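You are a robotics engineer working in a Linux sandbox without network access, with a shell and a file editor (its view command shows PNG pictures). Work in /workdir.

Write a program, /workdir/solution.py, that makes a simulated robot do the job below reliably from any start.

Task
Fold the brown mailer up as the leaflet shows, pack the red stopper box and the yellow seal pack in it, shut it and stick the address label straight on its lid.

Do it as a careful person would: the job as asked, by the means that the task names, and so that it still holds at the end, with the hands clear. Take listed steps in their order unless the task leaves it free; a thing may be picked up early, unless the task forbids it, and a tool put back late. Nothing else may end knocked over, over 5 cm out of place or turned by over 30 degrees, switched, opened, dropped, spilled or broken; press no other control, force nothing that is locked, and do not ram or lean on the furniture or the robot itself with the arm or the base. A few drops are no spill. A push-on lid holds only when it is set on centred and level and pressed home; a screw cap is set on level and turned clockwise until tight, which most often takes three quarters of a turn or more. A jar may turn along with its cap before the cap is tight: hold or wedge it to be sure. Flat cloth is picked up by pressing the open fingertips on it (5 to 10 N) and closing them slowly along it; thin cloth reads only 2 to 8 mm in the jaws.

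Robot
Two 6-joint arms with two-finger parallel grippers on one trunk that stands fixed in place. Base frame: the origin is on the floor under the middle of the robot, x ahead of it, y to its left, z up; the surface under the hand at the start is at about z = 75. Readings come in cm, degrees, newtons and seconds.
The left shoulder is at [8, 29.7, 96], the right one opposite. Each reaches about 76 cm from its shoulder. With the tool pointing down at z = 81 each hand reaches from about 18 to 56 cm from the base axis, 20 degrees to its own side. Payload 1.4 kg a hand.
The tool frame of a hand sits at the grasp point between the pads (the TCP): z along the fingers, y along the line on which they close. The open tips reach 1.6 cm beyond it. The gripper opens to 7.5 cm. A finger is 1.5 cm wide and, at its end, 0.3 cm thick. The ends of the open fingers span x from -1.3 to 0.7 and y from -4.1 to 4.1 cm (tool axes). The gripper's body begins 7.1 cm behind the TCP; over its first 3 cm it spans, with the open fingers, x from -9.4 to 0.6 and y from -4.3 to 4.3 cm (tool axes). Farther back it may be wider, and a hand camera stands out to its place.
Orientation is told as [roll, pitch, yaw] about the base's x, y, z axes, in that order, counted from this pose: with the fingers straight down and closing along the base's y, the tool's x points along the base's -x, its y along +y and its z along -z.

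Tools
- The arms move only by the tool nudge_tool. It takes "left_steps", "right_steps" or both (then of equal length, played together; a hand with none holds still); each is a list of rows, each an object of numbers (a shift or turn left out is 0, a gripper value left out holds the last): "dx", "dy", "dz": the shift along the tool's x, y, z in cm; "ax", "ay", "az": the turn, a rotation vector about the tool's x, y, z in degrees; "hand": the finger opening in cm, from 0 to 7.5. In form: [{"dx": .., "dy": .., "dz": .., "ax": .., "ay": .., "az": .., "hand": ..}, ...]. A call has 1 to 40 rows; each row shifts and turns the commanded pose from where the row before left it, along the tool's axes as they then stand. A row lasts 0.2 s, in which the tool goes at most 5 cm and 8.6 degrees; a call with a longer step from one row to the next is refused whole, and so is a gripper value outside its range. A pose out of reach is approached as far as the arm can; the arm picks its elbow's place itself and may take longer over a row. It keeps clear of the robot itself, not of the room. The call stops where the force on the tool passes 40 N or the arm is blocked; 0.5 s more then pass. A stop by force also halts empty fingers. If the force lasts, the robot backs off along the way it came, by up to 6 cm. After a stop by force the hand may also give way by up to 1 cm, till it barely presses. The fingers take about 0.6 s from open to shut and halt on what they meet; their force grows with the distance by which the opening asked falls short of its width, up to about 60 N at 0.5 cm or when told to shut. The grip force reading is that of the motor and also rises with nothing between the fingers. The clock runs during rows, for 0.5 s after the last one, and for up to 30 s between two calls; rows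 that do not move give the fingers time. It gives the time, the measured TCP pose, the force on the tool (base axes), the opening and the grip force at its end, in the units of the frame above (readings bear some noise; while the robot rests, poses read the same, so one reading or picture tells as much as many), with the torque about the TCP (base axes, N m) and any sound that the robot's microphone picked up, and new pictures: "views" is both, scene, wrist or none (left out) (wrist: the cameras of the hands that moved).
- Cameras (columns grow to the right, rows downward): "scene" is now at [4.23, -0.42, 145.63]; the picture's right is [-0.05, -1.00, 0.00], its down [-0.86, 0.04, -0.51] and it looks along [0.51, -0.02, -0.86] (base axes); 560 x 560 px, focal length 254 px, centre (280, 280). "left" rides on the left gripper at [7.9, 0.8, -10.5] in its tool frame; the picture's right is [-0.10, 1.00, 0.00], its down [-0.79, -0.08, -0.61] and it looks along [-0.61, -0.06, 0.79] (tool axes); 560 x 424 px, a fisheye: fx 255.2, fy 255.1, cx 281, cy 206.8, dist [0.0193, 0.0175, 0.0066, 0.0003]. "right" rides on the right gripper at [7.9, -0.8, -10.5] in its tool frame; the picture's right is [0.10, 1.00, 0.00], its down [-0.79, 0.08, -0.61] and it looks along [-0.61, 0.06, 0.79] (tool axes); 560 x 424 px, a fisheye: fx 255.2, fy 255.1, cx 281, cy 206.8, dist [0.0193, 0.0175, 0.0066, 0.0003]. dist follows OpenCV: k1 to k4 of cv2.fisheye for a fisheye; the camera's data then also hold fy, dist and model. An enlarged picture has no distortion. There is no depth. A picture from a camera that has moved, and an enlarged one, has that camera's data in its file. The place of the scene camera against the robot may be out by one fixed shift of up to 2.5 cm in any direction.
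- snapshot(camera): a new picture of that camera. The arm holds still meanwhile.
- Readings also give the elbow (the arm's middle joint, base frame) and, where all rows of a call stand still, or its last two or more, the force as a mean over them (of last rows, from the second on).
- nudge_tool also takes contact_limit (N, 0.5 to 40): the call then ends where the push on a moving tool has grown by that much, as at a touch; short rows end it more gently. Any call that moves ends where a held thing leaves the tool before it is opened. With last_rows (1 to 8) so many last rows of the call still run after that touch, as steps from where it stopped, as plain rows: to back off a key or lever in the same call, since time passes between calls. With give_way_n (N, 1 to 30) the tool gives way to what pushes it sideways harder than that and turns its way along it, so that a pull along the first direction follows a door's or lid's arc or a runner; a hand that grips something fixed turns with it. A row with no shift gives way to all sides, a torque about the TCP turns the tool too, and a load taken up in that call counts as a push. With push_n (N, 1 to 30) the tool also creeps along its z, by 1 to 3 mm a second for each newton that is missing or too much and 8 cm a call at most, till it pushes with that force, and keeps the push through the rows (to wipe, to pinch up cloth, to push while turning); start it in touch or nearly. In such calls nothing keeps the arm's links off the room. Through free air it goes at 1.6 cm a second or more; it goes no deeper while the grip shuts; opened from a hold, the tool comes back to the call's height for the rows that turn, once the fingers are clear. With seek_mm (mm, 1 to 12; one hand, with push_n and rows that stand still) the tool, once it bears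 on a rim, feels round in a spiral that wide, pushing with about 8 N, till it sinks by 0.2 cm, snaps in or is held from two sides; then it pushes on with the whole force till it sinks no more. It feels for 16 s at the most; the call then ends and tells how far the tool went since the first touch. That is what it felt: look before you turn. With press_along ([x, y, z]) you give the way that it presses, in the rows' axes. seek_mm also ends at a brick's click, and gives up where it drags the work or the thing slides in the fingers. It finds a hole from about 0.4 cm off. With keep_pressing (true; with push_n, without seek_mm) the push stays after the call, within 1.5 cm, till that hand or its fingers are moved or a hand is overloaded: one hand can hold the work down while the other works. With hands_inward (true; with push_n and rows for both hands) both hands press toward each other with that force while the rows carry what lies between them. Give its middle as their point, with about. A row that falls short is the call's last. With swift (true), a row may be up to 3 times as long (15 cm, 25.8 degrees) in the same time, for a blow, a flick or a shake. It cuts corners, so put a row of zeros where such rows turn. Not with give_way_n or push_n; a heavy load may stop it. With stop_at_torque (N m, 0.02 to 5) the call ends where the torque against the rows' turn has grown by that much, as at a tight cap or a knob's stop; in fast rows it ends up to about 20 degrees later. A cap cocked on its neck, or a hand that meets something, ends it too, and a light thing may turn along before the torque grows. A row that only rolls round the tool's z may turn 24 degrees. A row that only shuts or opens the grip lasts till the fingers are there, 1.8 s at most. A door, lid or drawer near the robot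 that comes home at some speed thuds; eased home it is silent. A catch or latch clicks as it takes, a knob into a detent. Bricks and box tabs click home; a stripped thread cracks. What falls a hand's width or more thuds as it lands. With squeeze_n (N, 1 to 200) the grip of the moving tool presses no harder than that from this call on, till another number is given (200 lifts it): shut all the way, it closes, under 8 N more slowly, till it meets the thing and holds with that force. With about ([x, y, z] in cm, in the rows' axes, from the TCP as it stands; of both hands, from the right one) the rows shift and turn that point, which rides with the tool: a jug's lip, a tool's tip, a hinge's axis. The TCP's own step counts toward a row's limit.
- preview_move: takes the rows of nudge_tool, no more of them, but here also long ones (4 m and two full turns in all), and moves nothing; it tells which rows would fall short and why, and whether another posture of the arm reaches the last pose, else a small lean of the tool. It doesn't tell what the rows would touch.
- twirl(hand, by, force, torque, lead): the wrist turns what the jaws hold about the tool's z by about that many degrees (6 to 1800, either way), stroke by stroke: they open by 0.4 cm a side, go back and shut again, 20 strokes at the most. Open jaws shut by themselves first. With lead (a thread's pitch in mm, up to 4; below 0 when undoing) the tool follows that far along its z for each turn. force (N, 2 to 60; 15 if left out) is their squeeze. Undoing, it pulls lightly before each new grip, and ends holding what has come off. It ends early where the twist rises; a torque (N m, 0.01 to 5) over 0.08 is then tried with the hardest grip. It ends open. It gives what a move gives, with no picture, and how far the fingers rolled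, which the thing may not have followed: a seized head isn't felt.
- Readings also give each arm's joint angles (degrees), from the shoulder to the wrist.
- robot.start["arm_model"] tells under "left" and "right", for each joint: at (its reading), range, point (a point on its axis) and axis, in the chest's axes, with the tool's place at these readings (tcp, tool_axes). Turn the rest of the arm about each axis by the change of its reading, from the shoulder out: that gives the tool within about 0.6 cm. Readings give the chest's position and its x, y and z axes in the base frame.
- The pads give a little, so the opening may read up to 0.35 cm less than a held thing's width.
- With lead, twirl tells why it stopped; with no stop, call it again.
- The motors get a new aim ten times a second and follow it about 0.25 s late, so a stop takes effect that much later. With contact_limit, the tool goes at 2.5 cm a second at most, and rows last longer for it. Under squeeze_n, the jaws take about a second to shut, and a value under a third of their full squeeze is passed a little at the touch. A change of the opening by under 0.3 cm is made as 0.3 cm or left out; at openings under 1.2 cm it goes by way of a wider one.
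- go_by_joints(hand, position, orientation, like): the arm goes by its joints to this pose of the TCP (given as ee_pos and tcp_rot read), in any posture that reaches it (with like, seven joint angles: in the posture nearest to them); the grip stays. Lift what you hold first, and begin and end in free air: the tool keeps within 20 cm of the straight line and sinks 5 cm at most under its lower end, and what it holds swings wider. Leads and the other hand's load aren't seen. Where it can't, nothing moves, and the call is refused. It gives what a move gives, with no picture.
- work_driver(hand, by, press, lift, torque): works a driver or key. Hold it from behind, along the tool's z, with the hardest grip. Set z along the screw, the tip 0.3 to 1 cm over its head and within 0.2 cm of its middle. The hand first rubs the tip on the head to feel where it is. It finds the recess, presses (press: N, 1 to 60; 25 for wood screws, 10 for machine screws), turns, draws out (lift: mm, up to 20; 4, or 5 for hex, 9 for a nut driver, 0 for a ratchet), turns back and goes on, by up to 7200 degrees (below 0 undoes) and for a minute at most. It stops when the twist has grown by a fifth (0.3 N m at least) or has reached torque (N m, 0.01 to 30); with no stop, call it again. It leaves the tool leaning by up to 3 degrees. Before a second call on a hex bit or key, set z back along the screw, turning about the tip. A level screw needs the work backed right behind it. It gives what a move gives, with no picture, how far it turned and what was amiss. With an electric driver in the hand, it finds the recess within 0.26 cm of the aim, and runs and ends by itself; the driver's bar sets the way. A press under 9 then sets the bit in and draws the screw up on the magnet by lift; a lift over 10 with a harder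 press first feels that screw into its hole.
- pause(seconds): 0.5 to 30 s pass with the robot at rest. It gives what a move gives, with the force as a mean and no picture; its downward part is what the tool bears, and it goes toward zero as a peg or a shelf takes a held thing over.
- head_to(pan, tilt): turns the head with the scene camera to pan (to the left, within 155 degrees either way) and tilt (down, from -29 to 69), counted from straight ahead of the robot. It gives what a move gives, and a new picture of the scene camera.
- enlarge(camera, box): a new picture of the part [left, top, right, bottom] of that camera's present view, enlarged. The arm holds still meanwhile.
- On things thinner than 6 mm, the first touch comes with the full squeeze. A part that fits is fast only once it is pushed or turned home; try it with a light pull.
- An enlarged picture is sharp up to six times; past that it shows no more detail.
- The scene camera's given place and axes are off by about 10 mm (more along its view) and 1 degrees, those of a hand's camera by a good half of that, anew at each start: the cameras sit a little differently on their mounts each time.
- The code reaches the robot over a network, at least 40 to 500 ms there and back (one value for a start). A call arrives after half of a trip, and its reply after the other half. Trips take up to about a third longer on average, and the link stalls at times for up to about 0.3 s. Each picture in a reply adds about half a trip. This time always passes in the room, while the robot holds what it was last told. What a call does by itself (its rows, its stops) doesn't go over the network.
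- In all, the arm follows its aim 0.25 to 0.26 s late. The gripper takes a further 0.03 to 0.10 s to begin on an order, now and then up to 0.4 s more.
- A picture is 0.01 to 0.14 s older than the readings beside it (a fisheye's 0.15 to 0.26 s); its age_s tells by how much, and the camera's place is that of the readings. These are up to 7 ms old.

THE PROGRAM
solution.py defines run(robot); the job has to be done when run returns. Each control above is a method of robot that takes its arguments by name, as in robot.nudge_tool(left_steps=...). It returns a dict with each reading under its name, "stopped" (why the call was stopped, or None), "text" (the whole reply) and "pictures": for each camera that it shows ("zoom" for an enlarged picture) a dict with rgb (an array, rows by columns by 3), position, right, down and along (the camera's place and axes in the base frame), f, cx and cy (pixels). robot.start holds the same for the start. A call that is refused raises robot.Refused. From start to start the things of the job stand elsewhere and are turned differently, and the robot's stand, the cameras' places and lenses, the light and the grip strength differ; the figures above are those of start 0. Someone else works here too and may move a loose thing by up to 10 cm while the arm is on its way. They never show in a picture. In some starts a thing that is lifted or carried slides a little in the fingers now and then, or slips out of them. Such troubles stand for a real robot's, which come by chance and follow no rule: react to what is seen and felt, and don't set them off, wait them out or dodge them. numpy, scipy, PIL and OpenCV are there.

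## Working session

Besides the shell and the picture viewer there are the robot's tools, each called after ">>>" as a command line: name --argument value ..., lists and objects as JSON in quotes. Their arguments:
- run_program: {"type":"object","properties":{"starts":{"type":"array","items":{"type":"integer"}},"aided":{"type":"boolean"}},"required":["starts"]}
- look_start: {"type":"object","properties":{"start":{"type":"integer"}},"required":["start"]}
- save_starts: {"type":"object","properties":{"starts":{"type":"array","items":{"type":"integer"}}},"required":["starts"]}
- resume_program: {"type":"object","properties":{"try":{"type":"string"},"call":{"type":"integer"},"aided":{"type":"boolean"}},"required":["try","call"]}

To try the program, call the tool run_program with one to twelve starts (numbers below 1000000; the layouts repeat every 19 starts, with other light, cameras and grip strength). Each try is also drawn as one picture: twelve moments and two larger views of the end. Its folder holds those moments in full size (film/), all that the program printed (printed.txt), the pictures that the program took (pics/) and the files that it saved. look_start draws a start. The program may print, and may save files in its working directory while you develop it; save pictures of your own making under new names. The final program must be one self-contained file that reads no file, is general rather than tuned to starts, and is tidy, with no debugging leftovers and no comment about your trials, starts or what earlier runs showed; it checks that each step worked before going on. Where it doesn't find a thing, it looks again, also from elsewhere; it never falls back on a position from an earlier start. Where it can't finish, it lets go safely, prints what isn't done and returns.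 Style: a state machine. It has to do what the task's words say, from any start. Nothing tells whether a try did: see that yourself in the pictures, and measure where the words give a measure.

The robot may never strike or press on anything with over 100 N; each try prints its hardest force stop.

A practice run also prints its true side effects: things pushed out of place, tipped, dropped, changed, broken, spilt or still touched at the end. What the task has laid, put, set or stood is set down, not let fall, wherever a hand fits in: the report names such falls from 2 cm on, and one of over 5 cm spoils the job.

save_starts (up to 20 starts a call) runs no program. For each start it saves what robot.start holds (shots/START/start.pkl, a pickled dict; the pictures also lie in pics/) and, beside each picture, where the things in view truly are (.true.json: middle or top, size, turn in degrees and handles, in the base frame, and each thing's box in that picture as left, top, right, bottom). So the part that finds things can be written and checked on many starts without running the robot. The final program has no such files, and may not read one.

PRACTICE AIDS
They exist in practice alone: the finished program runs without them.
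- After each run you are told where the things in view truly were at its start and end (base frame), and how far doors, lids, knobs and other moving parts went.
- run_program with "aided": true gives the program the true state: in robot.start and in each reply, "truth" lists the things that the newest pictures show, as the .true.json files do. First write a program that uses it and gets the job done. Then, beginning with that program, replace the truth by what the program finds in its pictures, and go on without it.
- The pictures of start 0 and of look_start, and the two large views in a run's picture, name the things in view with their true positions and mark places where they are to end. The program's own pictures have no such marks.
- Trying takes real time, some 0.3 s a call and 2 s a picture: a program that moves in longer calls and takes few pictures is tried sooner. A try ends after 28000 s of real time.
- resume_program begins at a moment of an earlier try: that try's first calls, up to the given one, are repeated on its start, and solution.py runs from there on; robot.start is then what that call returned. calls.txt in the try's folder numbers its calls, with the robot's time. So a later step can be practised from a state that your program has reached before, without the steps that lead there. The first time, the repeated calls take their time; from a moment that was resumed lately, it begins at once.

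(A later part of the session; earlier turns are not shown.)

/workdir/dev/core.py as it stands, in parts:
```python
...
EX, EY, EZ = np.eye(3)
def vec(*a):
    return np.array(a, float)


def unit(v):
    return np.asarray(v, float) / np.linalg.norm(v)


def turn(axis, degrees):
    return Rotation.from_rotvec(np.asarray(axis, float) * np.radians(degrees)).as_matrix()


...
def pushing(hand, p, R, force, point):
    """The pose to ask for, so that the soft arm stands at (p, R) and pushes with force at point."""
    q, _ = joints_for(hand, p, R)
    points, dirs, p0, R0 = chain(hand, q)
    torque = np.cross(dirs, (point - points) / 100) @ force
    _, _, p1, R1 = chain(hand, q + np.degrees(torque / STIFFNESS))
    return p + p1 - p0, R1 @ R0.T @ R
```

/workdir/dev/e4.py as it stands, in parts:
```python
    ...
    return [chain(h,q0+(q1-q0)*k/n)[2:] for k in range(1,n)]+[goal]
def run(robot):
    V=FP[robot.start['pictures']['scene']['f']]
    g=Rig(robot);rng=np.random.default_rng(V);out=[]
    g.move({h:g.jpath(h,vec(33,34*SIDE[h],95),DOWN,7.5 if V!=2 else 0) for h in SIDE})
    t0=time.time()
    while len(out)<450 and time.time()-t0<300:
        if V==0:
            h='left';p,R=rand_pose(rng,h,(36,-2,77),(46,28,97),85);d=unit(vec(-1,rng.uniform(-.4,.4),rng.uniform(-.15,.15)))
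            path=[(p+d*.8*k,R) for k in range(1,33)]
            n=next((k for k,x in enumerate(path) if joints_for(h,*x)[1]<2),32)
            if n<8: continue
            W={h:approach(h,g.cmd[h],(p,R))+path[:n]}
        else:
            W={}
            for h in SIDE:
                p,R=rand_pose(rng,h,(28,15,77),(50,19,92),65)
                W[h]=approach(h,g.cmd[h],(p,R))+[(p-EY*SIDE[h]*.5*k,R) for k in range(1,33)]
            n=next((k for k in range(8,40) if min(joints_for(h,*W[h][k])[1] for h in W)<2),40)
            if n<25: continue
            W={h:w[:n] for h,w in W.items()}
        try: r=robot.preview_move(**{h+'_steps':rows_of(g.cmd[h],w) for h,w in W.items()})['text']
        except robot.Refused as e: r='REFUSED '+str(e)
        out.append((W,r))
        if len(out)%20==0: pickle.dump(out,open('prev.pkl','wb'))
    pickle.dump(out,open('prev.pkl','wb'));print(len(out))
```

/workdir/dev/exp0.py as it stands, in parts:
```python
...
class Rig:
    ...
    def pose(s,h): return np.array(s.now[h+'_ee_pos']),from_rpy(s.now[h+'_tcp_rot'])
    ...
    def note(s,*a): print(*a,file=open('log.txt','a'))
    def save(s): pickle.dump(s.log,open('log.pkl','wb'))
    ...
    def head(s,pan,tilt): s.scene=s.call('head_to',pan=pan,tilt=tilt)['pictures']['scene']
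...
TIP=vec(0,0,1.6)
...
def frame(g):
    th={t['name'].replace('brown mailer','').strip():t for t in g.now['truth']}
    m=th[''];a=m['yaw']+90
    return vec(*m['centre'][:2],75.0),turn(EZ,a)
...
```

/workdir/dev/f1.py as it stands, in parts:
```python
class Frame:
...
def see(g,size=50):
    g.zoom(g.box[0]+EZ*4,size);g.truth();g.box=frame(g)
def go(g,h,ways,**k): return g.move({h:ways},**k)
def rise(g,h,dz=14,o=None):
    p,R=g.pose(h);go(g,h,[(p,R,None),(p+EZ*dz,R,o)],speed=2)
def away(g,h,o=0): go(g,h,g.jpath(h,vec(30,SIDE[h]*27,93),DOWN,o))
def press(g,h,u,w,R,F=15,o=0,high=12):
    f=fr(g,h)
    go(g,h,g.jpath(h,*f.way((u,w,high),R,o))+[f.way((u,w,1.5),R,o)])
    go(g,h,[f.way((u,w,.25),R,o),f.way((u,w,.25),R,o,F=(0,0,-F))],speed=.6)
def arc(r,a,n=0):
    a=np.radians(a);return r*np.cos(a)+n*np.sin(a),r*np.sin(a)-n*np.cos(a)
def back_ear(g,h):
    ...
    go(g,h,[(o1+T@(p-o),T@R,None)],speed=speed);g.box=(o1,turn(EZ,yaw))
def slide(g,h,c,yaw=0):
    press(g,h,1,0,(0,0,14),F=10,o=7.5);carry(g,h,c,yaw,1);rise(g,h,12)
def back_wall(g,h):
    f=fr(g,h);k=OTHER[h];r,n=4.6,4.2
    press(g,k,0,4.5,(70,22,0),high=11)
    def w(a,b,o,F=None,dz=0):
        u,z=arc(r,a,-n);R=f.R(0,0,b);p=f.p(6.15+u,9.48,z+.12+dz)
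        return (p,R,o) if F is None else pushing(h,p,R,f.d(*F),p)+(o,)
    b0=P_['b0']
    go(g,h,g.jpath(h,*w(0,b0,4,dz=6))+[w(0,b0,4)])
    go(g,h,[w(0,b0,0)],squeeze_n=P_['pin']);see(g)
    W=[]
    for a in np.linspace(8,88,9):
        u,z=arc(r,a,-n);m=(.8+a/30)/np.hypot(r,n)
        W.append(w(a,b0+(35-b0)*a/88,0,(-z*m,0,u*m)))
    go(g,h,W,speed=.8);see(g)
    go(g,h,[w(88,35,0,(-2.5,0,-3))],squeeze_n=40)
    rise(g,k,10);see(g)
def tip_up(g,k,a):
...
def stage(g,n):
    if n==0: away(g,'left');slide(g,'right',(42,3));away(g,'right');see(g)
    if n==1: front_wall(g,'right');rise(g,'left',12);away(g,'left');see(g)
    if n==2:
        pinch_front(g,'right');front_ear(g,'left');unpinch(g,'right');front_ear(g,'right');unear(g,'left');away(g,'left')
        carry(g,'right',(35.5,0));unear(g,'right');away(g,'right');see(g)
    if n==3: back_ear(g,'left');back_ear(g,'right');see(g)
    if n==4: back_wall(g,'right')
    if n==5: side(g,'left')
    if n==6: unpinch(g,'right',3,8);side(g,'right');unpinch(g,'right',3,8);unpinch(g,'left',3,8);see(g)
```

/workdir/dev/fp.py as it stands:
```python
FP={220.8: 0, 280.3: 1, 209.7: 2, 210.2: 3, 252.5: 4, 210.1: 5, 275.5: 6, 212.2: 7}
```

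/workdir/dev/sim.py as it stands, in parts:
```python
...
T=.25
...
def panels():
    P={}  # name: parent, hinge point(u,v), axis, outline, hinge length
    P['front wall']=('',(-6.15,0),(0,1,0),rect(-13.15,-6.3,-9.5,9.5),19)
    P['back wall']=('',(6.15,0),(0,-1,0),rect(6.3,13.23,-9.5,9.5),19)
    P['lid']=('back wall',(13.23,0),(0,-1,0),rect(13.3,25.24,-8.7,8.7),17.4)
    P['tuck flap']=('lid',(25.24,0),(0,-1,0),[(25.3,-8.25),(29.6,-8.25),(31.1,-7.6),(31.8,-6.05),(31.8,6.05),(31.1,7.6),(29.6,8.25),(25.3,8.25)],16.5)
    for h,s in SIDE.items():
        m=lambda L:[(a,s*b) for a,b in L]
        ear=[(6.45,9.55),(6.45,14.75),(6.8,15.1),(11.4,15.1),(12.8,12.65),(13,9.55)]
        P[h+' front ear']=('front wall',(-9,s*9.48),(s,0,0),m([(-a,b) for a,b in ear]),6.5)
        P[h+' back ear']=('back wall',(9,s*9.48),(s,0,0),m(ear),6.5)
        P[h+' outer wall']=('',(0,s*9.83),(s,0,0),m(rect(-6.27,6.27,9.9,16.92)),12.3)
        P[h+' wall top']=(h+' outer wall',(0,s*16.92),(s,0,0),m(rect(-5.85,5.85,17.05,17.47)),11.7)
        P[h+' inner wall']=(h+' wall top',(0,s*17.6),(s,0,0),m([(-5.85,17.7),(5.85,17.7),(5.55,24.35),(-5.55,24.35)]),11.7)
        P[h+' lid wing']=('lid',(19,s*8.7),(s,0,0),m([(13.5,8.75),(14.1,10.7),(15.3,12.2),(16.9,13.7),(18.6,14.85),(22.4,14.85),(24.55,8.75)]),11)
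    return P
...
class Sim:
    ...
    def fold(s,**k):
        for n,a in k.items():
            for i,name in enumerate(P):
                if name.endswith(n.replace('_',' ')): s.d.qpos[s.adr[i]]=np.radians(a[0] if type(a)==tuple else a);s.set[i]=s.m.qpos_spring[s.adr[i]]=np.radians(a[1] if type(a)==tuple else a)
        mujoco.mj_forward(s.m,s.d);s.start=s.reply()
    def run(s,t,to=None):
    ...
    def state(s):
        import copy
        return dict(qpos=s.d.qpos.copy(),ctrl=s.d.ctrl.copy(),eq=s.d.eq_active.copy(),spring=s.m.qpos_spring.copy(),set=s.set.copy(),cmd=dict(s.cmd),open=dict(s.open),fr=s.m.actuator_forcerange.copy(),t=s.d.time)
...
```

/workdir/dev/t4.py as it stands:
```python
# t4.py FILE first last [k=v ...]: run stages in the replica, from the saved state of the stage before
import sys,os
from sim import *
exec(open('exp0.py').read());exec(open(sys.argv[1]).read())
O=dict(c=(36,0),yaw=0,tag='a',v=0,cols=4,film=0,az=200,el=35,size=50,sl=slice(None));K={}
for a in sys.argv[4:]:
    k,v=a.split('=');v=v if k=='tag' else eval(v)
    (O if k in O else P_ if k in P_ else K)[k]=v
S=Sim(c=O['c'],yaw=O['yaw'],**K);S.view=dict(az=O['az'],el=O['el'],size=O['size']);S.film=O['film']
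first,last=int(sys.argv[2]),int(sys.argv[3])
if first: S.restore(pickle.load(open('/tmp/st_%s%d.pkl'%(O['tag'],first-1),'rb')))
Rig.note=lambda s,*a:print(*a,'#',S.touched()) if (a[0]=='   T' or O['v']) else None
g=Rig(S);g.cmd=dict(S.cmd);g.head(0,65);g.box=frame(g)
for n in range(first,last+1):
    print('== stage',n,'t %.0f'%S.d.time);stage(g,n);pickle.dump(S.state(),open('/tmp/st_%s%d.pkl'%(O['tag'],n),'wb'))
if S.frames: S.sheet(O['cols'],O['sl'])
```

View /tmp/a.png

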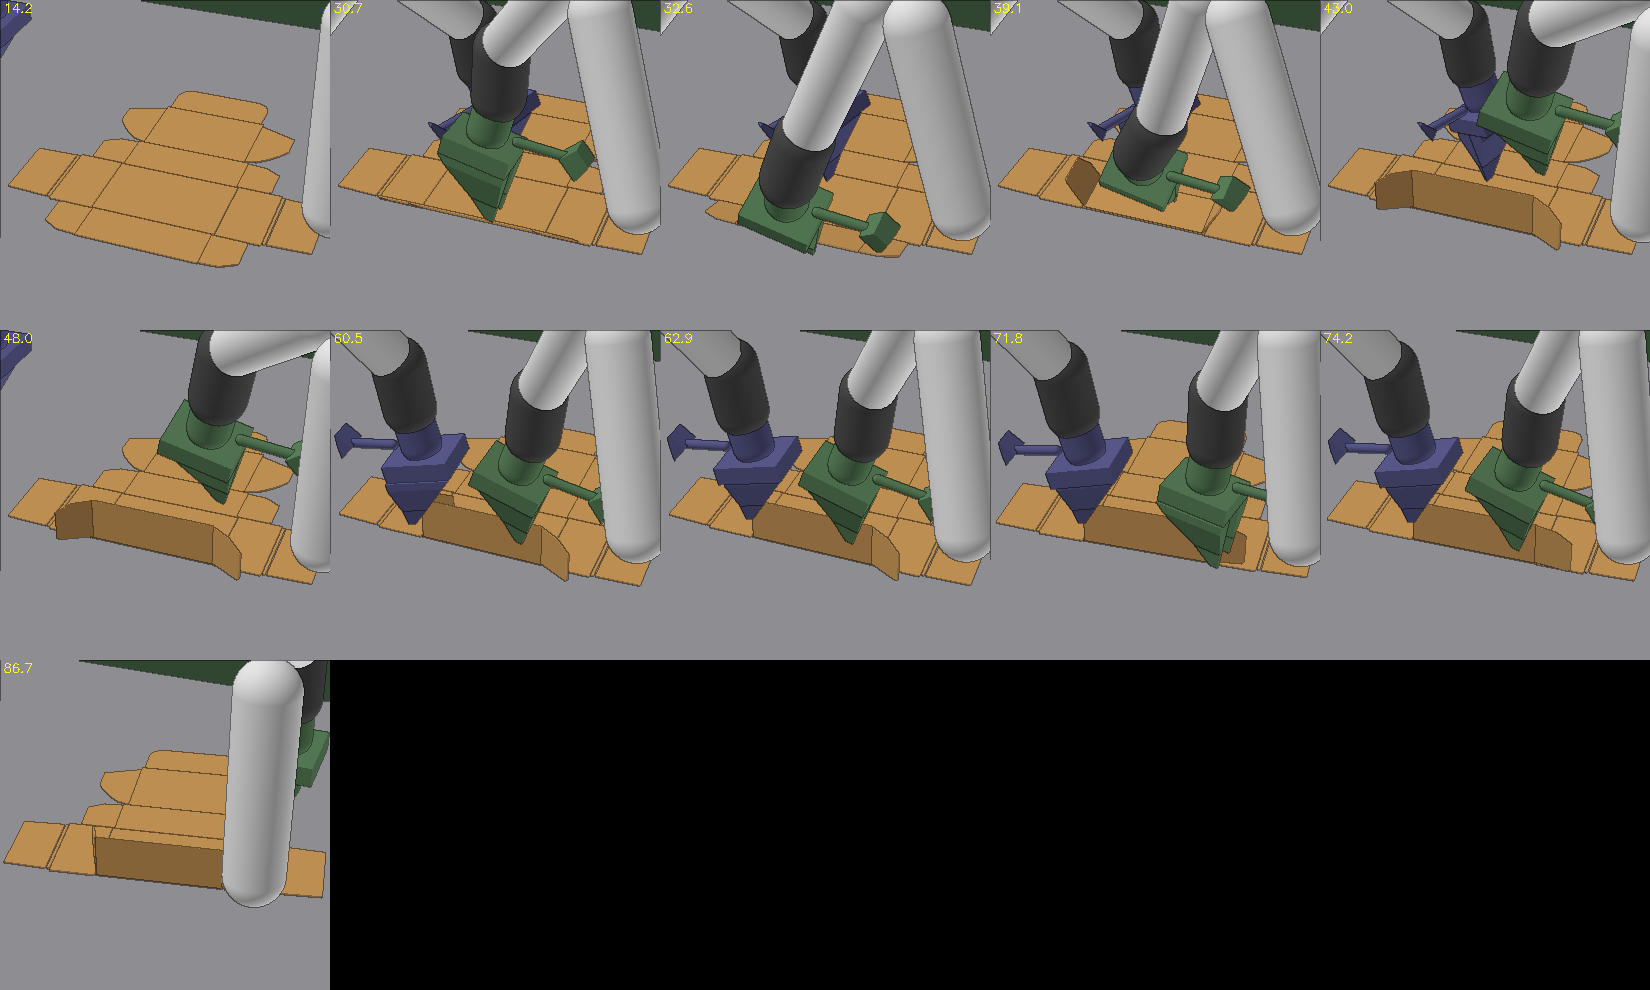

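```bash
cd /workdir/dev; python - <<'E'
s=open('/workdir/dev/f1.py').read()
a=s.index('def slide');b=s.index('def back_wall')
s=s[:a]+'''def slide(g,h,c,yaw=0,F=8):
    R=(0,0,14);press(g,h,0,0,R,F=F,o=7.5)
    p0,R0=g.pose(h);o,M=g.box;T=turn(EZ,yaw)@M.T;o1=vec(*c,75);p1=o1+T@(p0-o);R1=T@R0
    aim=p1.copy()
    for k in range(3):
        d=(p1-g.pose(h)[0])*vec(1,1,0)
        if np.linalg.norm(d)<.6: break
        if k: aim+=d
        go(g,h,[pushing(h,aim,R1,-F*EZ+unit(d)*F*.45,aim+R1@TIP)+(None,)],speed=1)
    g.box=(o1,turn(EZ,yaw));rise(g,h,12)
'''+s[b:]+'''def run(robot):
    V=FP[robot.start['pictures']['scene']['f']]
    g=Rig(robot);g.head(0,62);g.box=frame(g)
    try:
        if V==0:
            for n in (0,1,2): g.note('== stage',n);stage(g,n)
        if V==1:
            away(g,'left');back_ear(g,'right');stage(g,4);stage(g,5)
        if V==2:
            away(g,'left')
            for n in (3,4,5,6): g.note('== stage',n);stage(g,n)
    finally: g.save()
'''
open('/workdir/dev/f1.py','w').write(s)
s=open('sim.py').read()
s=s.replace("ear=[(6.45,9.55),(6.45,14.75),(6.8,15.1)","ear=[(6.8,9.55),(6.5,14.75),(6.8,15.1)")
open('sim.py','w').write(s)
E
python t4.py f1.py 0 1 | cut -c1-220; python t4.py f1.py 0 0 tag=b >/dev/null; cat > /tmp/x.py <<'E'
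exec(open('f1.py').read())
st=stage
def stage(g,n):
    if n==2: away(g,'left');away(g,'right')
    else: st(g,n)
E
python t4.py /tmp/x.py 0 -1 tag=b; python - <<'E'
import sys,pickle
sys.path.insert(0,'/workdir/dev')
from sim import *
S=Sim(c=(36,0));S.fold(front_wall=90,front_ear=90);S.run(.5);pickle.dump(S.state(),open('/tmp/st_b2.pkl','wb'))
E
python t4.py f1.py 3 5 tag=b cols=5 'sl=slice(6,None)' | cut -c1-330
```

```text
== stage 0 t 0
   T 9 M [41.0, 2.8, 75.1] -93 0 # blank|right fingera 22
== stage 1 t 15
   T 15 M [41.0, 2.8, 75.1] -92 0; front wall 42 # blank|left fingera 15, right fingera|table 18, front_wall|right fingera 6
   T 17 M [41.0, 2.8, 75.1] -92 0; front wall 16 # blank|left fingera 15, front_wall|right fingera 5, !GUARD right|b-deck 4
   T 19 M [41.0, 2.8, 75.1] -92 0; front wall 164; left front ear -14; right front ear -14 # !GUARD right|b-deck 1, blank|left fingera 16, front_wall|right fingera 14
   T 21 M [41.0, 2.8, 75.1] -92 0; front wall 87 # blank|left fingera 15, front_wall|right fingera 14
   T 24 M [41.0, 2.8, 75.1] -92 0; front wall 87 # blank|left fingera 15
== stage 3 t 1
   T 8 M [36.0, -0.0, 75.1] -90 0; front wall 90; left front ear 90; left back ear 18; right front ear 90 # back_wall|right fingera 15, left fingera|table 4, left fingera|left_back_ear 5
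   T 10 M [36.0, -0.0, 75.1] -90 0; front wall 90; left front ear 90; left back ear 177; right front ear 90 # back_wall|right fingera 15, left fingera|left_back_ear 3
   T 13 M [36.0, -0.0, 75.1] -90 0; front wall 90; left front ear 90; left back ear 94; right front ear 90 # back_wall|right fingera 15, left fingera|left_back_ear 3
   T 20 M [36.0, -0.0, 75.1] -90 0; front wall 90; left front ear 90; left back ear 91; right front ear 90; right back ear 18 # back_wall|left fingera 15, left fingerb|left_back_ear 0, right fingera|table 11, right fingera|right_back_ear 5
   T 22 M [36.0, -0.0, 75.1] -90 0; front wall 90; left front ear 90; left back ear 91; right front ear 90; right back ear 177 # back_wall|left fingera 15, right fingera|right_back_ear 3
   T 25 M [36.0, 0.0, 75.1] -90 0; front wall 90; left front ear 90; left back ear 94; right front ear 90; right back ear 94 # back_wall|left fingera 15, right fingera|right_back_ear 3
   T 26 M [36.0, 0.0, 75.1] -90 0; front wall 90; left front ear 90; left back ear 94; right front ear 90; right back ear 94 # 
== stage 4 t 54
   T 31 M [36.0, 0.0, 75.1] -90 0; front wall 90; left front ear 90; left back ear 94; right front ear 90; right back ear 90 # blank|left fingera 15, right fingerb|right_back_ear 1, right fingera|right_back_ear 2
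   T 33 M [35.5, -0.2, 75.1] -93 0; front wall 90; back wall 57; lid -2; left front ear 90; left back ear 94; right front ear 90; right back ear 90 # blank|left fingera 16, right fingera|right_back_ear 7, right fingerb|right_back_ear 3
   T 36 M [34.8, 0.1, 75.2] -90 0; front wall 90; back wall 59; lid -2; left front ear 90; left back ear 94; left outer wall -1; right front ear 90; right back ear 91 # blank|left fingera 16, right fingera|right_back_ear 18, right fingerb|right_back_ear 20
== stage 5 t 70
   T 39 M [34.1, 0.5, 76.9] -87 10; front wall 90; back wall 59; lid -2; left front ear 90; left back ear 94; left outer wall -1; right front ear 90; right back ear 92; right outer wall 10 # right fingera|right_back_ear 11, right fingerb|right_back_ear 20
   T 42 M [34.0, 0.8, 75.7] -87 3; front wall 90; back wall 58; lid -2; left front ear 90; left back ear 94; left outer wall 13; left wall top 10; left inner wall 9; right front ear 90; right back ear 93; right outer wall 3 # right fingera|right_back_ear 12, right fingerb|right_back_ear 20, left fingerb|left_inner_wall 5
   T 44 M [33.7, 0.6, 75.7] -87 3; front wall 90; back wall 58; lid -2; left front ear 90; left back ear 94; left outer wall 73; left wall top 13; left inner wall 6; right front ear 90; right back ear 93; right outer wall 3 # right fingera|right_back_ear 12, right fingerb|right_back_ear 20, left fingerb|left_inner_wall 1, left f
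   T 46 M [33.7, 0.3, 75.4] -86 2; front wall 90; back wall 58; lid -2; left front ear 90; left back ear 95; left outer wall 91; left wall top 44; left inner wall 24; right front ear 90; right back ear 93; right outer wall 2 # right fingera|right_back_ear 11, right fingerb|right_back_ear 12, left fingera|left_inner_wall 5
   T 48 M [33.8, 0.3, 75.1] -87 0; front wall 90; back wall 59; lid -2; left front ear 90; left back ear 94; left outer wall 91; left wall top 40; left inner wall 75; right front ear 90; right back ear 91 # right fingera|right_back_ear 12, right fingerb|right_back_ear 12, left fingera|left_inner_wall 5, left fingera|left_outer_w
   T 50 M [34.0, 0.1, 75.1] -88 0; front wall 90; back wall 60; lid -2; left front ear 90; left back ear 90; left outer wall 89; left wall top 46; left inner wall 116; right front ear 90; right back ear 91 # right fingera|right_back_ear 11, right fingerb|right_back_ear 13, left fingera|left_outer_wall 20, left fingera|left_inner
   T 53 M [34.0, 0.0, 75.1] -88 0; front wall 90; back wall 61; lid -2; left front ear 89; left back ear 90; left outer wall 90; left wall top 58; left inner wall 122; right front ear 90; right back ear 91 # right fingera|right_back_ear 10, right fingerb|right_back_ear 12, left fingera|left_outer_wall 12, left fingerb|left_outer
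```

View /tmp/a.png

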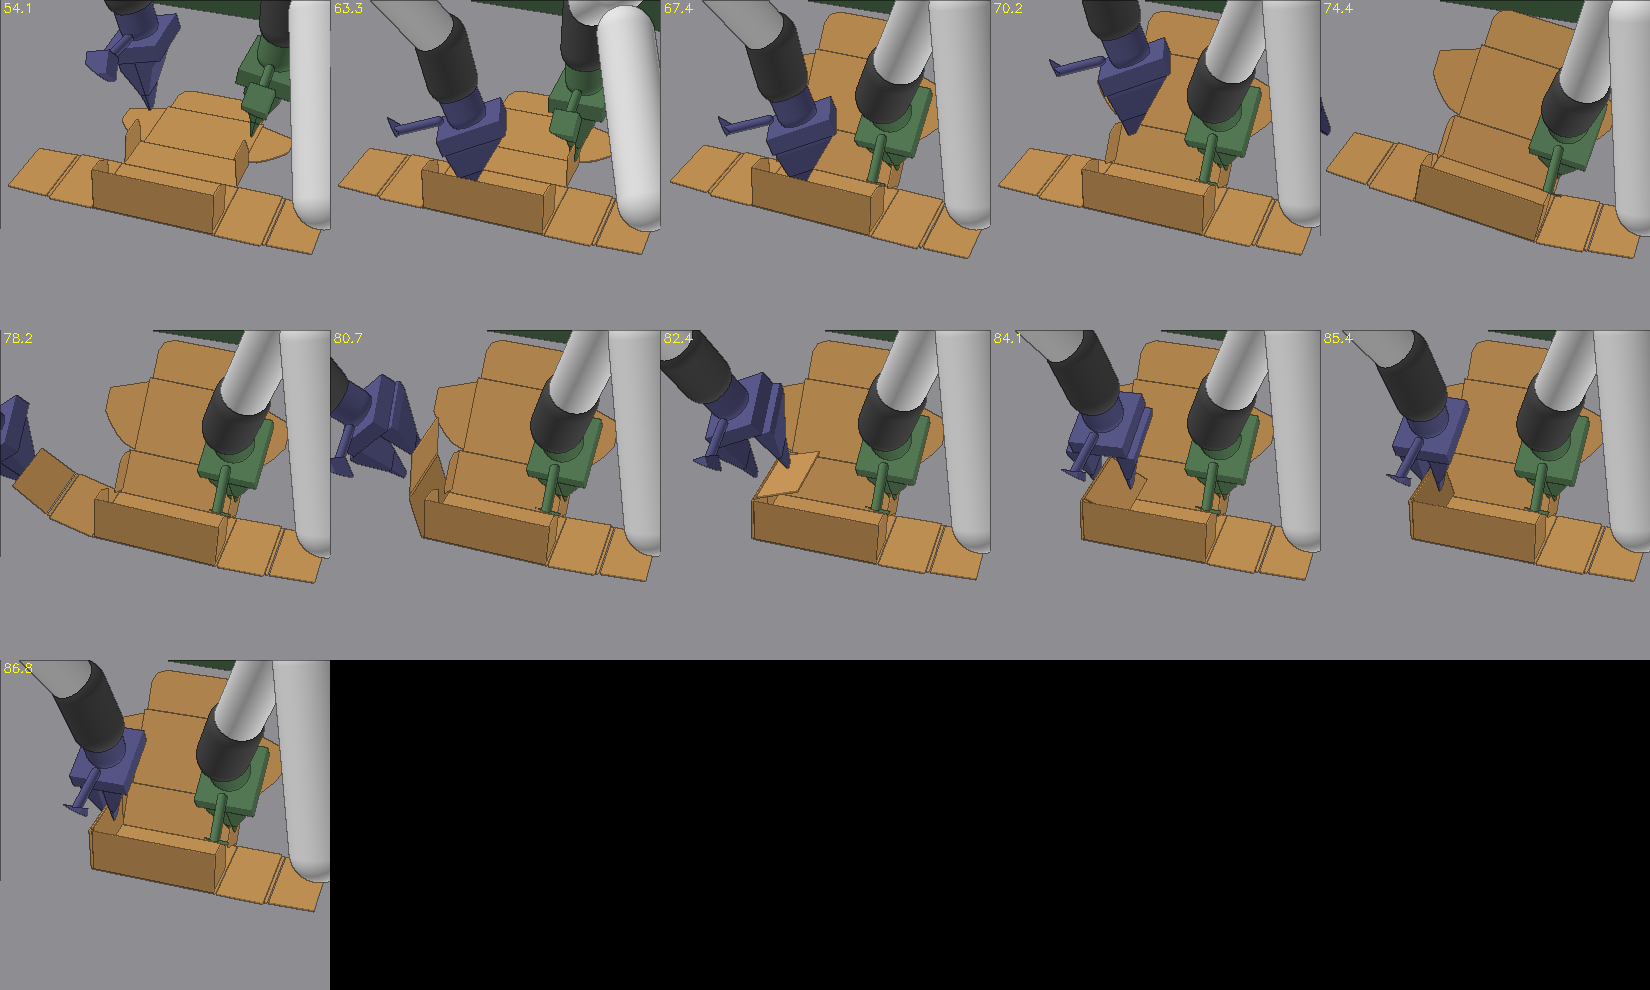

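```bash
cd /workdir/dev; python - <<'E'
s=open('/workdir/dev/f1.py').read()
s=s.replace("""    go(g,h,W,speed=.8);see(g)
    go(g,h,[w(88,35,0,(-2.5,0,-3))],squeeze_n=40)
""","""    go(g,h,W[:4],speed=.8);see(g);go(g,h,W[4:],speed=.8);see(g)
    for i in range(4):
        a=angle(g,'back wall')
        if a>85: break
        u,z=arc(r,a,-n);p,R=g.cmd[h];go(g,h,[(p+f.d(-z,0,u)*np.radians(88-a),R,None)],speed=.8);see(g)
    go(g,h,[g.cmd[h]+(0,)],squeeze_n=40)
""")
s=s.replace("def go(g","def angle(g,n): return ([t['now'] for t in g.now['truth'] if t['name']=='brown mailer '+n and 'now' in t]+[90])[0]\ndef go(g")
s=s.replace("slide(g,'right',(42,3))","slide(g,'right',(43,3))")
open('/workdir/dev/f1.py','w').write(s)
E
cat core.py exp0.py fp.py f1.py > ../solution.py; python t4.py f1.py 4 4 tag=b | cut -c1-100
```

```text
== stage 4 t 54
   T 6 M [36.0, 0.0, 75.1] -90 0; front wall 90; left front ear 90; left back ear 94; right front ea
   T 8 M [35.6, -0.2, 75.1] -92 0; front wall 90; back wall 24; lid -3; left front ear 90; left back
   T 10 M [35.5, -0.2, 75.1] -93 0; front wall 90; back wall 57; lid -2; left front ear 90; left bac
   T 12 M [35.2, -0.1, 75.1] -94 0; front wall 90; back wall 83; lid -6; left front ear 90; left bac
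   T 14 M [35.1, -0.1, 75.1] -94 0; front wall 90; back wall 85; lid -10; left front ear 90; left ba
   T 16 M [35.1, -0.1, 75.1] -95 0; front wall 90; back wall 86; lid -13; left front ear 90; left ba
   T 19 M [34.4, 0.8, 75.1] -96 0; front wall 90; back wall 86; lid -4; tuck flap -1; left front ear
```

>>> run_program --starts '[9,28,47]' --aided true

```text
start 9: the program crashed; ended at 47 s after 22 calls; force stops 0; side effects: sp mailer is still touched; picture: runs/018_start9/film.png
truly, at the start (base frame, cm): brown mailer middle [35.9, -0.1, 75.1], turned -85.0 degrees; red stopper box middle [49.5, 30.2, 76.4], turned 166.0 degrees; brown mailer inside top [36.3, 0.0, 75.3], turned -85.0 degrees; yellow seal pack middle [71.4, 25.8, 75.9], turned 138.0 degrees; address label middle [41.0, -39.5, 82.5], turned -91.0 degrees; brown mailer right front ear middle [27.5, -13.1, 75.1], turned to -0.0 degrees (shut 90.0, open 0.0); brown mailer right outer wall middle [37.1, -13.4, 75.1], turned to 0.0 degrees (shut 90.0, open 0.0); brown mailer front wall middle [26.2, -0.9, 75.1], turned to 0.0 degrees (shut 90.0, open 0.0); brown mailer right wall top middle [37.5, -17.3, 75.1], turned to 0.0 degrees (shut 90.0, open 0.0); brown mailer right inner wall middle [37.8, -21.1, 75.1], turned to 0.0 degrees (shut 90.0, open 0.0); brown mailer right back ear middle [46.5, -11.4, 75.1], turned to 0.0 degrees (shut 90.0, open 0.0); brown mailer back wall middle [45.5, 0.8, 75.1], turned to -0.0 degrees (shut 90.0, open 0.0); brown mailer left front ear middle [25.2, 11.3, 75.1], turned to -0.0 degrees (shut 90.0, open 0.0); brown mailer left outer wall middle [34.6, 13.3, 75.1], turned to 0.0 degrees (shut 90.0, open 0.0); brown mailer right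 lid wing middle [56.1, -9.6, 75.1], turned to 0.0 degrees (shut 90.0, open 0.0); brown mailer left back ear middle [44.3, 13.0, 75.1], turned to 0.0 degrees (shut 90.0, open 0.0)
truly, at the end (base frame, cm): brown mailer middle [37.2, 0.7, 75.1], turned -86.0 degrees; red stopper box middle [49.5, 30.2, 76.4], turned 166.0 degrees; brown mailer inside top [37.6, 0.7, 75.3], turned -86.0 degrees; yellow seal pack middle [71.4, 25.8, 75.9], turned 138.0 degrees; address label middle [41.0, -39.5, 82.5], turned -91.0 degrees; brown mailer back wall middle [46.9, 1.5, 75.1], turned to 0.0 degrees (shut 90.0, open 0.0); brown mailer left back ear middle [45.8, 13.7, 75.2], turned to 0.2 degrees (shut 90.0, open 0.0); brown mailer left outer wall middle [36.2, 14.1, 75.2], turned to 0.1 degrees (shut 90.0, open 0.0); brown mailer right front ear middle [28.6, -12.3, 75.2], turned to 0.2 degrees (shut 90.0, open 0.0); brown mailer lid middle [56.4, 2.2, 75.2], turned to 0.1 degrees (shut 90.0, open 0.0); brown mailer front wall middle [27.6, -0.1, 75.2], turned to -0.0 degrees (shut 90.0, open 0.0); brown mailer right back ear middle [47.7, -10.8, 75.2], turned to 0.0 degrees (shut 90.0, open 0.0); brown mailer left wall top middle [35.9, 17.9, 75.2], turned to -0.0 degrees (shut 90.0, open 0.0); brown mailer right outer wall middle [38.3, -12.7, 75.2], turned to 0.3 degrees (shut 90.0, open 0.0); brown mailer left lid wing middle [55.6, 13.5, 75.2], turned to 0.0 degrees (shut 90.0, open 0.0); brown mailer left front ear middle [26.7, 12.2, 75.2], turned to 0.3 degrees (shut 90.0, open 0.0)
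truly, parts that move: brown mailer right front ear turns from 90 (shut) to 0 (open) degrees: -0 at the start, -0 to 0.2 on the way, 0.2 at the end; brown mailer right outer wall turns from 90 (shut) to 0 (open) degrees: 0 at the start, 0 to 0.3 on the way, 0.3 at the end; brown mailer front wall turns from 90 (shut) to 0 (open) degrees: 0 at the start, 0 to 0.1 on the way, -0 at the end; brown mailer right wall top turns from 90 (shut) to 0 (open) degrees: 0 at the start, -0.1 to 0 on the way, -0.1 at the end; brown mailer right inner wall turns from 90 (shut) to 0 (open) degrees: 0 at the start, -0.1 to 0 on the way, -0.1 at the end; brown mailer right back ear turns from 90 (shut) to 0 (open) degrees: 0 at the start, 0 to 0 on the way, 0 at the end; brown mailer back wall turns from 90 (shut) to 0 (open) degrees: -0 at the start, -0 to -0 on the way, 0 at the end; brown mailer left front ear turns from 90 (shut) to 0 (open) degrees: -0 at the start, -0 to 0.3 on the way, 0.3 at the end
STOPPED 17 None ["row 6 (row 6: the arm would meet the robot's body; short by 0.9 cm and 4.0 degrees)"]
STOPPED 19 None ["row 3 (row 3: the arm would meet the robot's body; short by 0.6 cm and 1.0 degrees)"]
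Traceback (most recent call last):
  File "solution.py", line 332, in run
    for n in (0,1,2): g.note('== stage',n);stage(g,n)
                                           ~~~~~^^^^^
  File "solution.py", line 319, in stage
    if n==1: front_wall(g,'right');rise(g,'left',12);away(g,'left');see(g)
                                   ~~~~^^^^^^^^^^^^^
  File "solution.py", line 197, in rise
    p,R=g.pose(h);go(g,h,[(p,R,None),(p+EZ*dz,R,o)],speed=2)
        ~~~~~~^^^
  File "solution.py", line 108, in pose
    def pose(s,h): return np.array(s.now[h+'_ee_pos']),from_rpy(s.now[h+'_tcp_rot'])
                                   ~~~~~^^^^^^^^^^^^^
KeyError: 'left_ee_pos'

start 28: the program ran to its end; ended at 76 s after 51 calls; force stops 0; side effects: sp mailer right back ear is still touched; picture: runs/018_start28/film.png
truly, at the start (base frame, cm): brown mailer middle [35.9, -0.1, 75.1], turned -85.0 degrees; red stopper box middle [49.5, 30.2, 76.4], turned 166.0 degrees; brown mailer inside top [36.3, 0.0, 75.3], turned -85.0 degrees; yellow seal pack middle [71.4, 25.8, 75.9], turned 138.0 degrees; address label middle [41.0, -39.5, 82.5], turned -91.0 degrees; brown mailer right front ear middle [27.5, -13.1, 75.1], turned to -0.0 degrees (shut 90.0, open 0.0); brown mailer right outer wall middle [37.1, -13.4, 75.1], turned to 0.0 degrees (shut 90.0, open 0.0); brown mailer right wall top middle [37.5, -17.3, 75.1], turned to 0.0 degrees (shut 90.0, open 0.0); brown mailer right inner wall middle [37.8, -21.1, 75.1], turned to 0.0 degrees (shut 90.0, open 0.0); brown mailer front wall middle [26.2, -0.9, 75.1], turned to 0.0 degrees (shut 90.0, open 0.0); brown mailer right back ear middle [46.5, -11.4, 75.1], turned to 0.0 degrees (shut 90.0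, open 0.0); brown mailer back wall middle [45.5, 0.8, 75.1], turned to -0.0 degrees (shut 90.0, open 0.0); brown mailer left front ear middle [25.2, 11.3, 75.1], turned to -0.0 degrees (shut 90.0, open 0.0); brown mailer right lid wing middle [56.1, -9.6, 75.1], turned to 0.0 degrees (shut 90.0, open 0.0); brown mailer left outer wall middle [34.6, 13.3, 75.1], turned to 0.0 degrees (shut 90.0, open 0.0); brown mailer lid middle [55.0, 1.7, 75.1], turned to -0.0 degrees (shut 90.0, open 0.0)
truly, at the end (base frame, cm): brown mailer middle [33.0, 0.4, 75.1], turned -96.0 degrees; red stopper box middle [49.5, 30.2, 76.4], turned 166.0 degrees; brown mailer inside top [33.4, 0.4, 75.3], turned -96.0 degrees; yellow seal pack middle [71.4, 25.8, 75.9], turned 138.0 degrees; address label middle [41.0, -39.5, 82.5], turned -91.0 degrees; brown mailer right back ear middle [36.3, -9.9, 79.2], turned to 81.5 degrees (shut 90.0, open 0.0); brown mailer left outer wall middle [34.4, 13.8, 75.2], turned to 0.0 degrees (shut 90.0, open 0.0); brown mailer right outer wall middle [31.6, -12.9, 75.2], turned to 0.0 degrees (shut 90.0, open 0.0); brown mailer left wall top middle [34.8, 17.6, 75.2], turned to -0.0 degrees (shut 90.0, open 0.0); brown mailer left back ear middle [41.3, 11.9, 78.5], turned to 0.0 degrees (shut 90.0, open 0.0); brown mailer left front ear middle [24.7, 13.6, 75.2], turned to 0.5 degrees (shut 90.0, open 0.0); brown mailer right wall top middle [31.1, -16.7, 75.2], turned to 0.1 degrees (shut 90.0, open 0.0); brown mailer right lid wing middle [41.4, -11.9, 87.8], turned to 0.0 degrees (shut 90.0, open 0.0); brown mailer left inner wall middle [35.2, 21.4, 75.2], turned to -0.0 degrees (shut 90.0, open 0.0); brown mailer back wall middle [40.0, -0.3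, 78.6], turned to 75.0 degrees (shut 90.0, open 0.0); brown mailer right inner wall middle [30.7, -20.6, 75.2], turned to 0.1 degrees (shut 90.0, open 0.0)
truly, parts that move: brown mailer right front ear turns from 90 (shut) to 0 (open) degrees: -0 at the start, -0 to 0.1 on the way, 0.1 at the end; brown mailer right outer wall turns from 90 (shut) to 0 (open) degrees: 0 at the start, -0.2 to 0 on the way, 0 at the end; brown mailer right wall top turns from 90 (shut) to 0 (open) degrees: 0 at the start, 0 to 0.1 on the way, 0.1 at the end; brown mailer right inner wall turns from 90 (shut) to 0 (open) degrees: 0 at the start, 0 to 0.1 on the way, 0.1 at the end; brown mailer front wall turns from 90 (shut) to 0 (open) degrees: 0 at the start, 0 to 0.2 on the way, 0.2 at the end; brown mailer right back ear turns from 90 (shut) to 0 (open) degrees: 0 at the start, 0 to 172 on the way, 81.5 at the end; brown mailer back wall turns from 90 (shut) to 0 (open) degrees: -0 at the start, -0 to 76.4 on the way, 75 at the end; brown mailer left front ear turns from 90 (shut) to 0 (open) degrees: -0 at the start, -0 to 0.5 on the way, 0.5 at the end
STOPPED 24 None ["row 8 (row 8: the arm would meet the robot's body; short by 0.7 cm and 0.0 degrees)"]
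STOPPED 26 None ["row 1 (row 1: the arm would meet the robot's body; short by 0.7 cm and 0.0 degrees)"]
STOPPED 28 None ["row 1 (row 1: the arm would meet the robot's body; short by 0.6 cm and 0.0 degrees)"]
STOPPED 30 None ["row 1 (row 1: the arm would meet the robot's body; short by 0.7 cm and 0.0 degrees)"]
STOPPED 36 None ["row 2 (row 2: the arm would meet the robot's body; short by 0.3 cm and 3.0 degrees)"]

start 47: the program crashed; ended at 105 s after 64 calls; force stops 0; side effects: sp mailer right back ear is still touched; sp mailer left side is still touched; sp mailer left inner is still touched; picture: runs/018_start47/film.png
truly, at the start (base frame, cm): brown mailer middle [35.9, -0.1, 75.1], turned -85.0 degrees; red stopper box middle [49.5, 30.2, 76.4], turned 166.0 degrees; brown mailer inside top [36.3, 0.0, 75.3], turned -85.0 degrees; yellow seal pack middle [71.4, 25.8, 75.9], turned 138.0 degrees; address label middle [40.9, -39.5, 82.5], turned -91.0 degrees; brown mailer left inner wall middle [33.9, 21.0, 75.1], turned to 0.0 degrees (shut 90.0, open 0.0); brown mailer left wall top middle [34.3, 17.1, 75.1], turned to 0.0 degrees (shut 90.0, open 0.0); brown mailer right front ear middle [27.5, -13.2, 75.1], turned to -0.0 degrees (shut 90.0, open 0.0); brown mailer right outer wall middle [37.1, -13.4, 75.1], turned to 0.0 degrees (shut 90.0, open 0.0); brown mailer left outer wall middle [34.6, 13.3, 75.1], turned to 0.0 degrees (shut 90.0, open 0.0); brown mailer front wall middle [26.2, -1.0, 75.1], turned to 0.0 degrees (shut 90.0, open 0.0); brown mailer right wall top middle [37.5, -17.3, 75.1], turned to 0.0 degrees (shut 90.0, open 0.0); brown mailer left front ear middle [25.2, 11.3, 75.1], turned to -0.0 degrees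 (shut 90.0, open 0.0); brown mailer left back ear middle [44.3, 13.0, 75.1], turned to 0.0 degrees (shut 90.0, open 0.0); brown mailer right inner wall middle [37.8, -21.1, 75.1], turned to 0.0 degrees (shut 90.0, open 0.0); brown mailer right back ear middle [46.5, -11.4, 75.1], turned to 0.0 degrees (shut 90.0, open 0.0)
truly, at the end (base frame, cm): brown mailer middle [32.7, -0.2, 75.2], turned -98.0 degrees; red stopper box middle [49.5, 30.2, 76.4], turned 166.0 degrees; brown mailer inside top [33.1, -0.3, 75.3], turned -98.0 degrees; yellow seal pack middle [71.4, 25.8, 75.9], turned 138.0 degrees; address label middle [40.9, -39.5, 82.5], turned -91.0 degrees; brown mailer left wall top middle [34.0, 9.4, 82.6], turned to 23.3 degrees (shut 90.0, open 0.0); brown mailer left inner wall middle [33.6, 6.9, 80.3], turned to 113.8 degrees (shut 90.0, open 0.0); brown mailer right back ear middle [35.8, -10.6, 79.2], turned to 83.2 degrees (shut 90.0, open 0.0); brown mailer left outer wall middle [34.0, 9.5, 78.7], turned to 89.6 degrees (shut 90.0, open 0.0); brown mailer left back ear middle [38.3, 8.6, 79.2], turned to 89.4 degrees (shut 90.0, open 0.0); brown mailer right outer wall middle [30.9, -13.5, 75.2], turned to 0.4 degrees (shut 90.0, open 0.0); brown mailer right wall top middle [30.4, -17.4, 75.2], turned to 0.0 degrees (shut 90.0, open 0.0); brown mailer right lid wing middle [40.9, -12.8, 87.7], turned to 0.0 degrees (shut 90.0, open 0.0); brown mailer back wall middle [39.7, -1.2, 78.6], turned to 74.4 degrees (shut 90.0, open 0.0); brown mailer left lid wing middle [43.9, 9.7, 87.7], turned to 0.0 degrees (shut 90.0, open 0.0); brown mailer left front ear middle [24.8, 13.2, 75.2], turned to 0.7 degrees (shut 90.0, open 0.0)
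truly, parts that move: brown mailer left inner wall turns from 90 (shut) to 0 (open) degrees: 0 at the start, 0 to 116.3 on the way, 113.8 at the end; brown mailer left wall top turns from 90 (shut) to 0 (open) degrees: 0 at the start, 0 to 64.4 on the way, 23.3 at the end; brown mailer right front ear turns from 90 (shut) to 0 (open) degrees: -0 at the start, -0 to 2.7 on the way, 1.2 at the end; brown mailer right outer wall turns from 90 (shut) to 0 (open) degrees: 0 at the start, -0.2 to 3.5 on the way, 0.4 at the end; brown mailer left outer wall turns from 90 (shut) to 0 (open) degrees: 0 at the start, 0 to 95.6 on the way, 89.6 at the end; brown mailer front wall turns from 90 (shut) to 0 (open) degrees: 0 at the start, 0 to 0.2 on the way, 0.2 at the end; brown mailer right wall top turns from 90 (shut) to 0 (open) degrees: 0 at the start, 0 to 0 on the way, 0 at the end; brown mailer left front ear turns from 90 (shut) to 0 (open) degrees: -0 at the start, -0 to 0.7 on the way, 0.7 at the end
STOPPED 37 None ["row 8 (row 8: the arm would meet the robot's body; short by 0.7 cm and 0.0 degrees)"]
STOPPED 39 None ["row 1 (row 1: the arm would meet the robot's body; short by 0.7 cm and 0.0 degrees)"]
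STOPPED 41 None ["row 1 (row 1: the arm would meet the robot's body; short by 0.7 cm and 0.0 degrees)"]
STOPPED 43 None ["row 1 (row 1: the arm would meet the robot's body; short by 0.7 cm and 0.0 degrees)"]
Traceback (most recent call last):
  File "solution.py", line 337, in run
    for n in (3,4,5,6): g.note('== stage',n);stage(g,n)
                                             ~~~~~^^^^^
  File "solution.py", line 326, in stage
    if n==6: unpinch(g,'right',3,8);side(g,'right');unpinch(g,'right',3,8);unpinch(g,'left',3,8);see(g)
             ~~~~~~~^^^^^^^^^^^^^^^
  File "solution.py", line 254, in unpinch
    p,R=g.pose(h);go(g,h,[(p,R,None),(p,R,o),(p+EZ*dz,R,o)],speed=2)
        ~~~~~~^^^
  File "solution.py", line 108, in pose
    def pose(s,h): return np.array(s.now[h+'_ee_pos']),from_rpy(s.now[h+'_tcp_rot'])
                                   ~~~~~^^^^^^^^^^^^^
KeyError: 'right_ee_pos'
```

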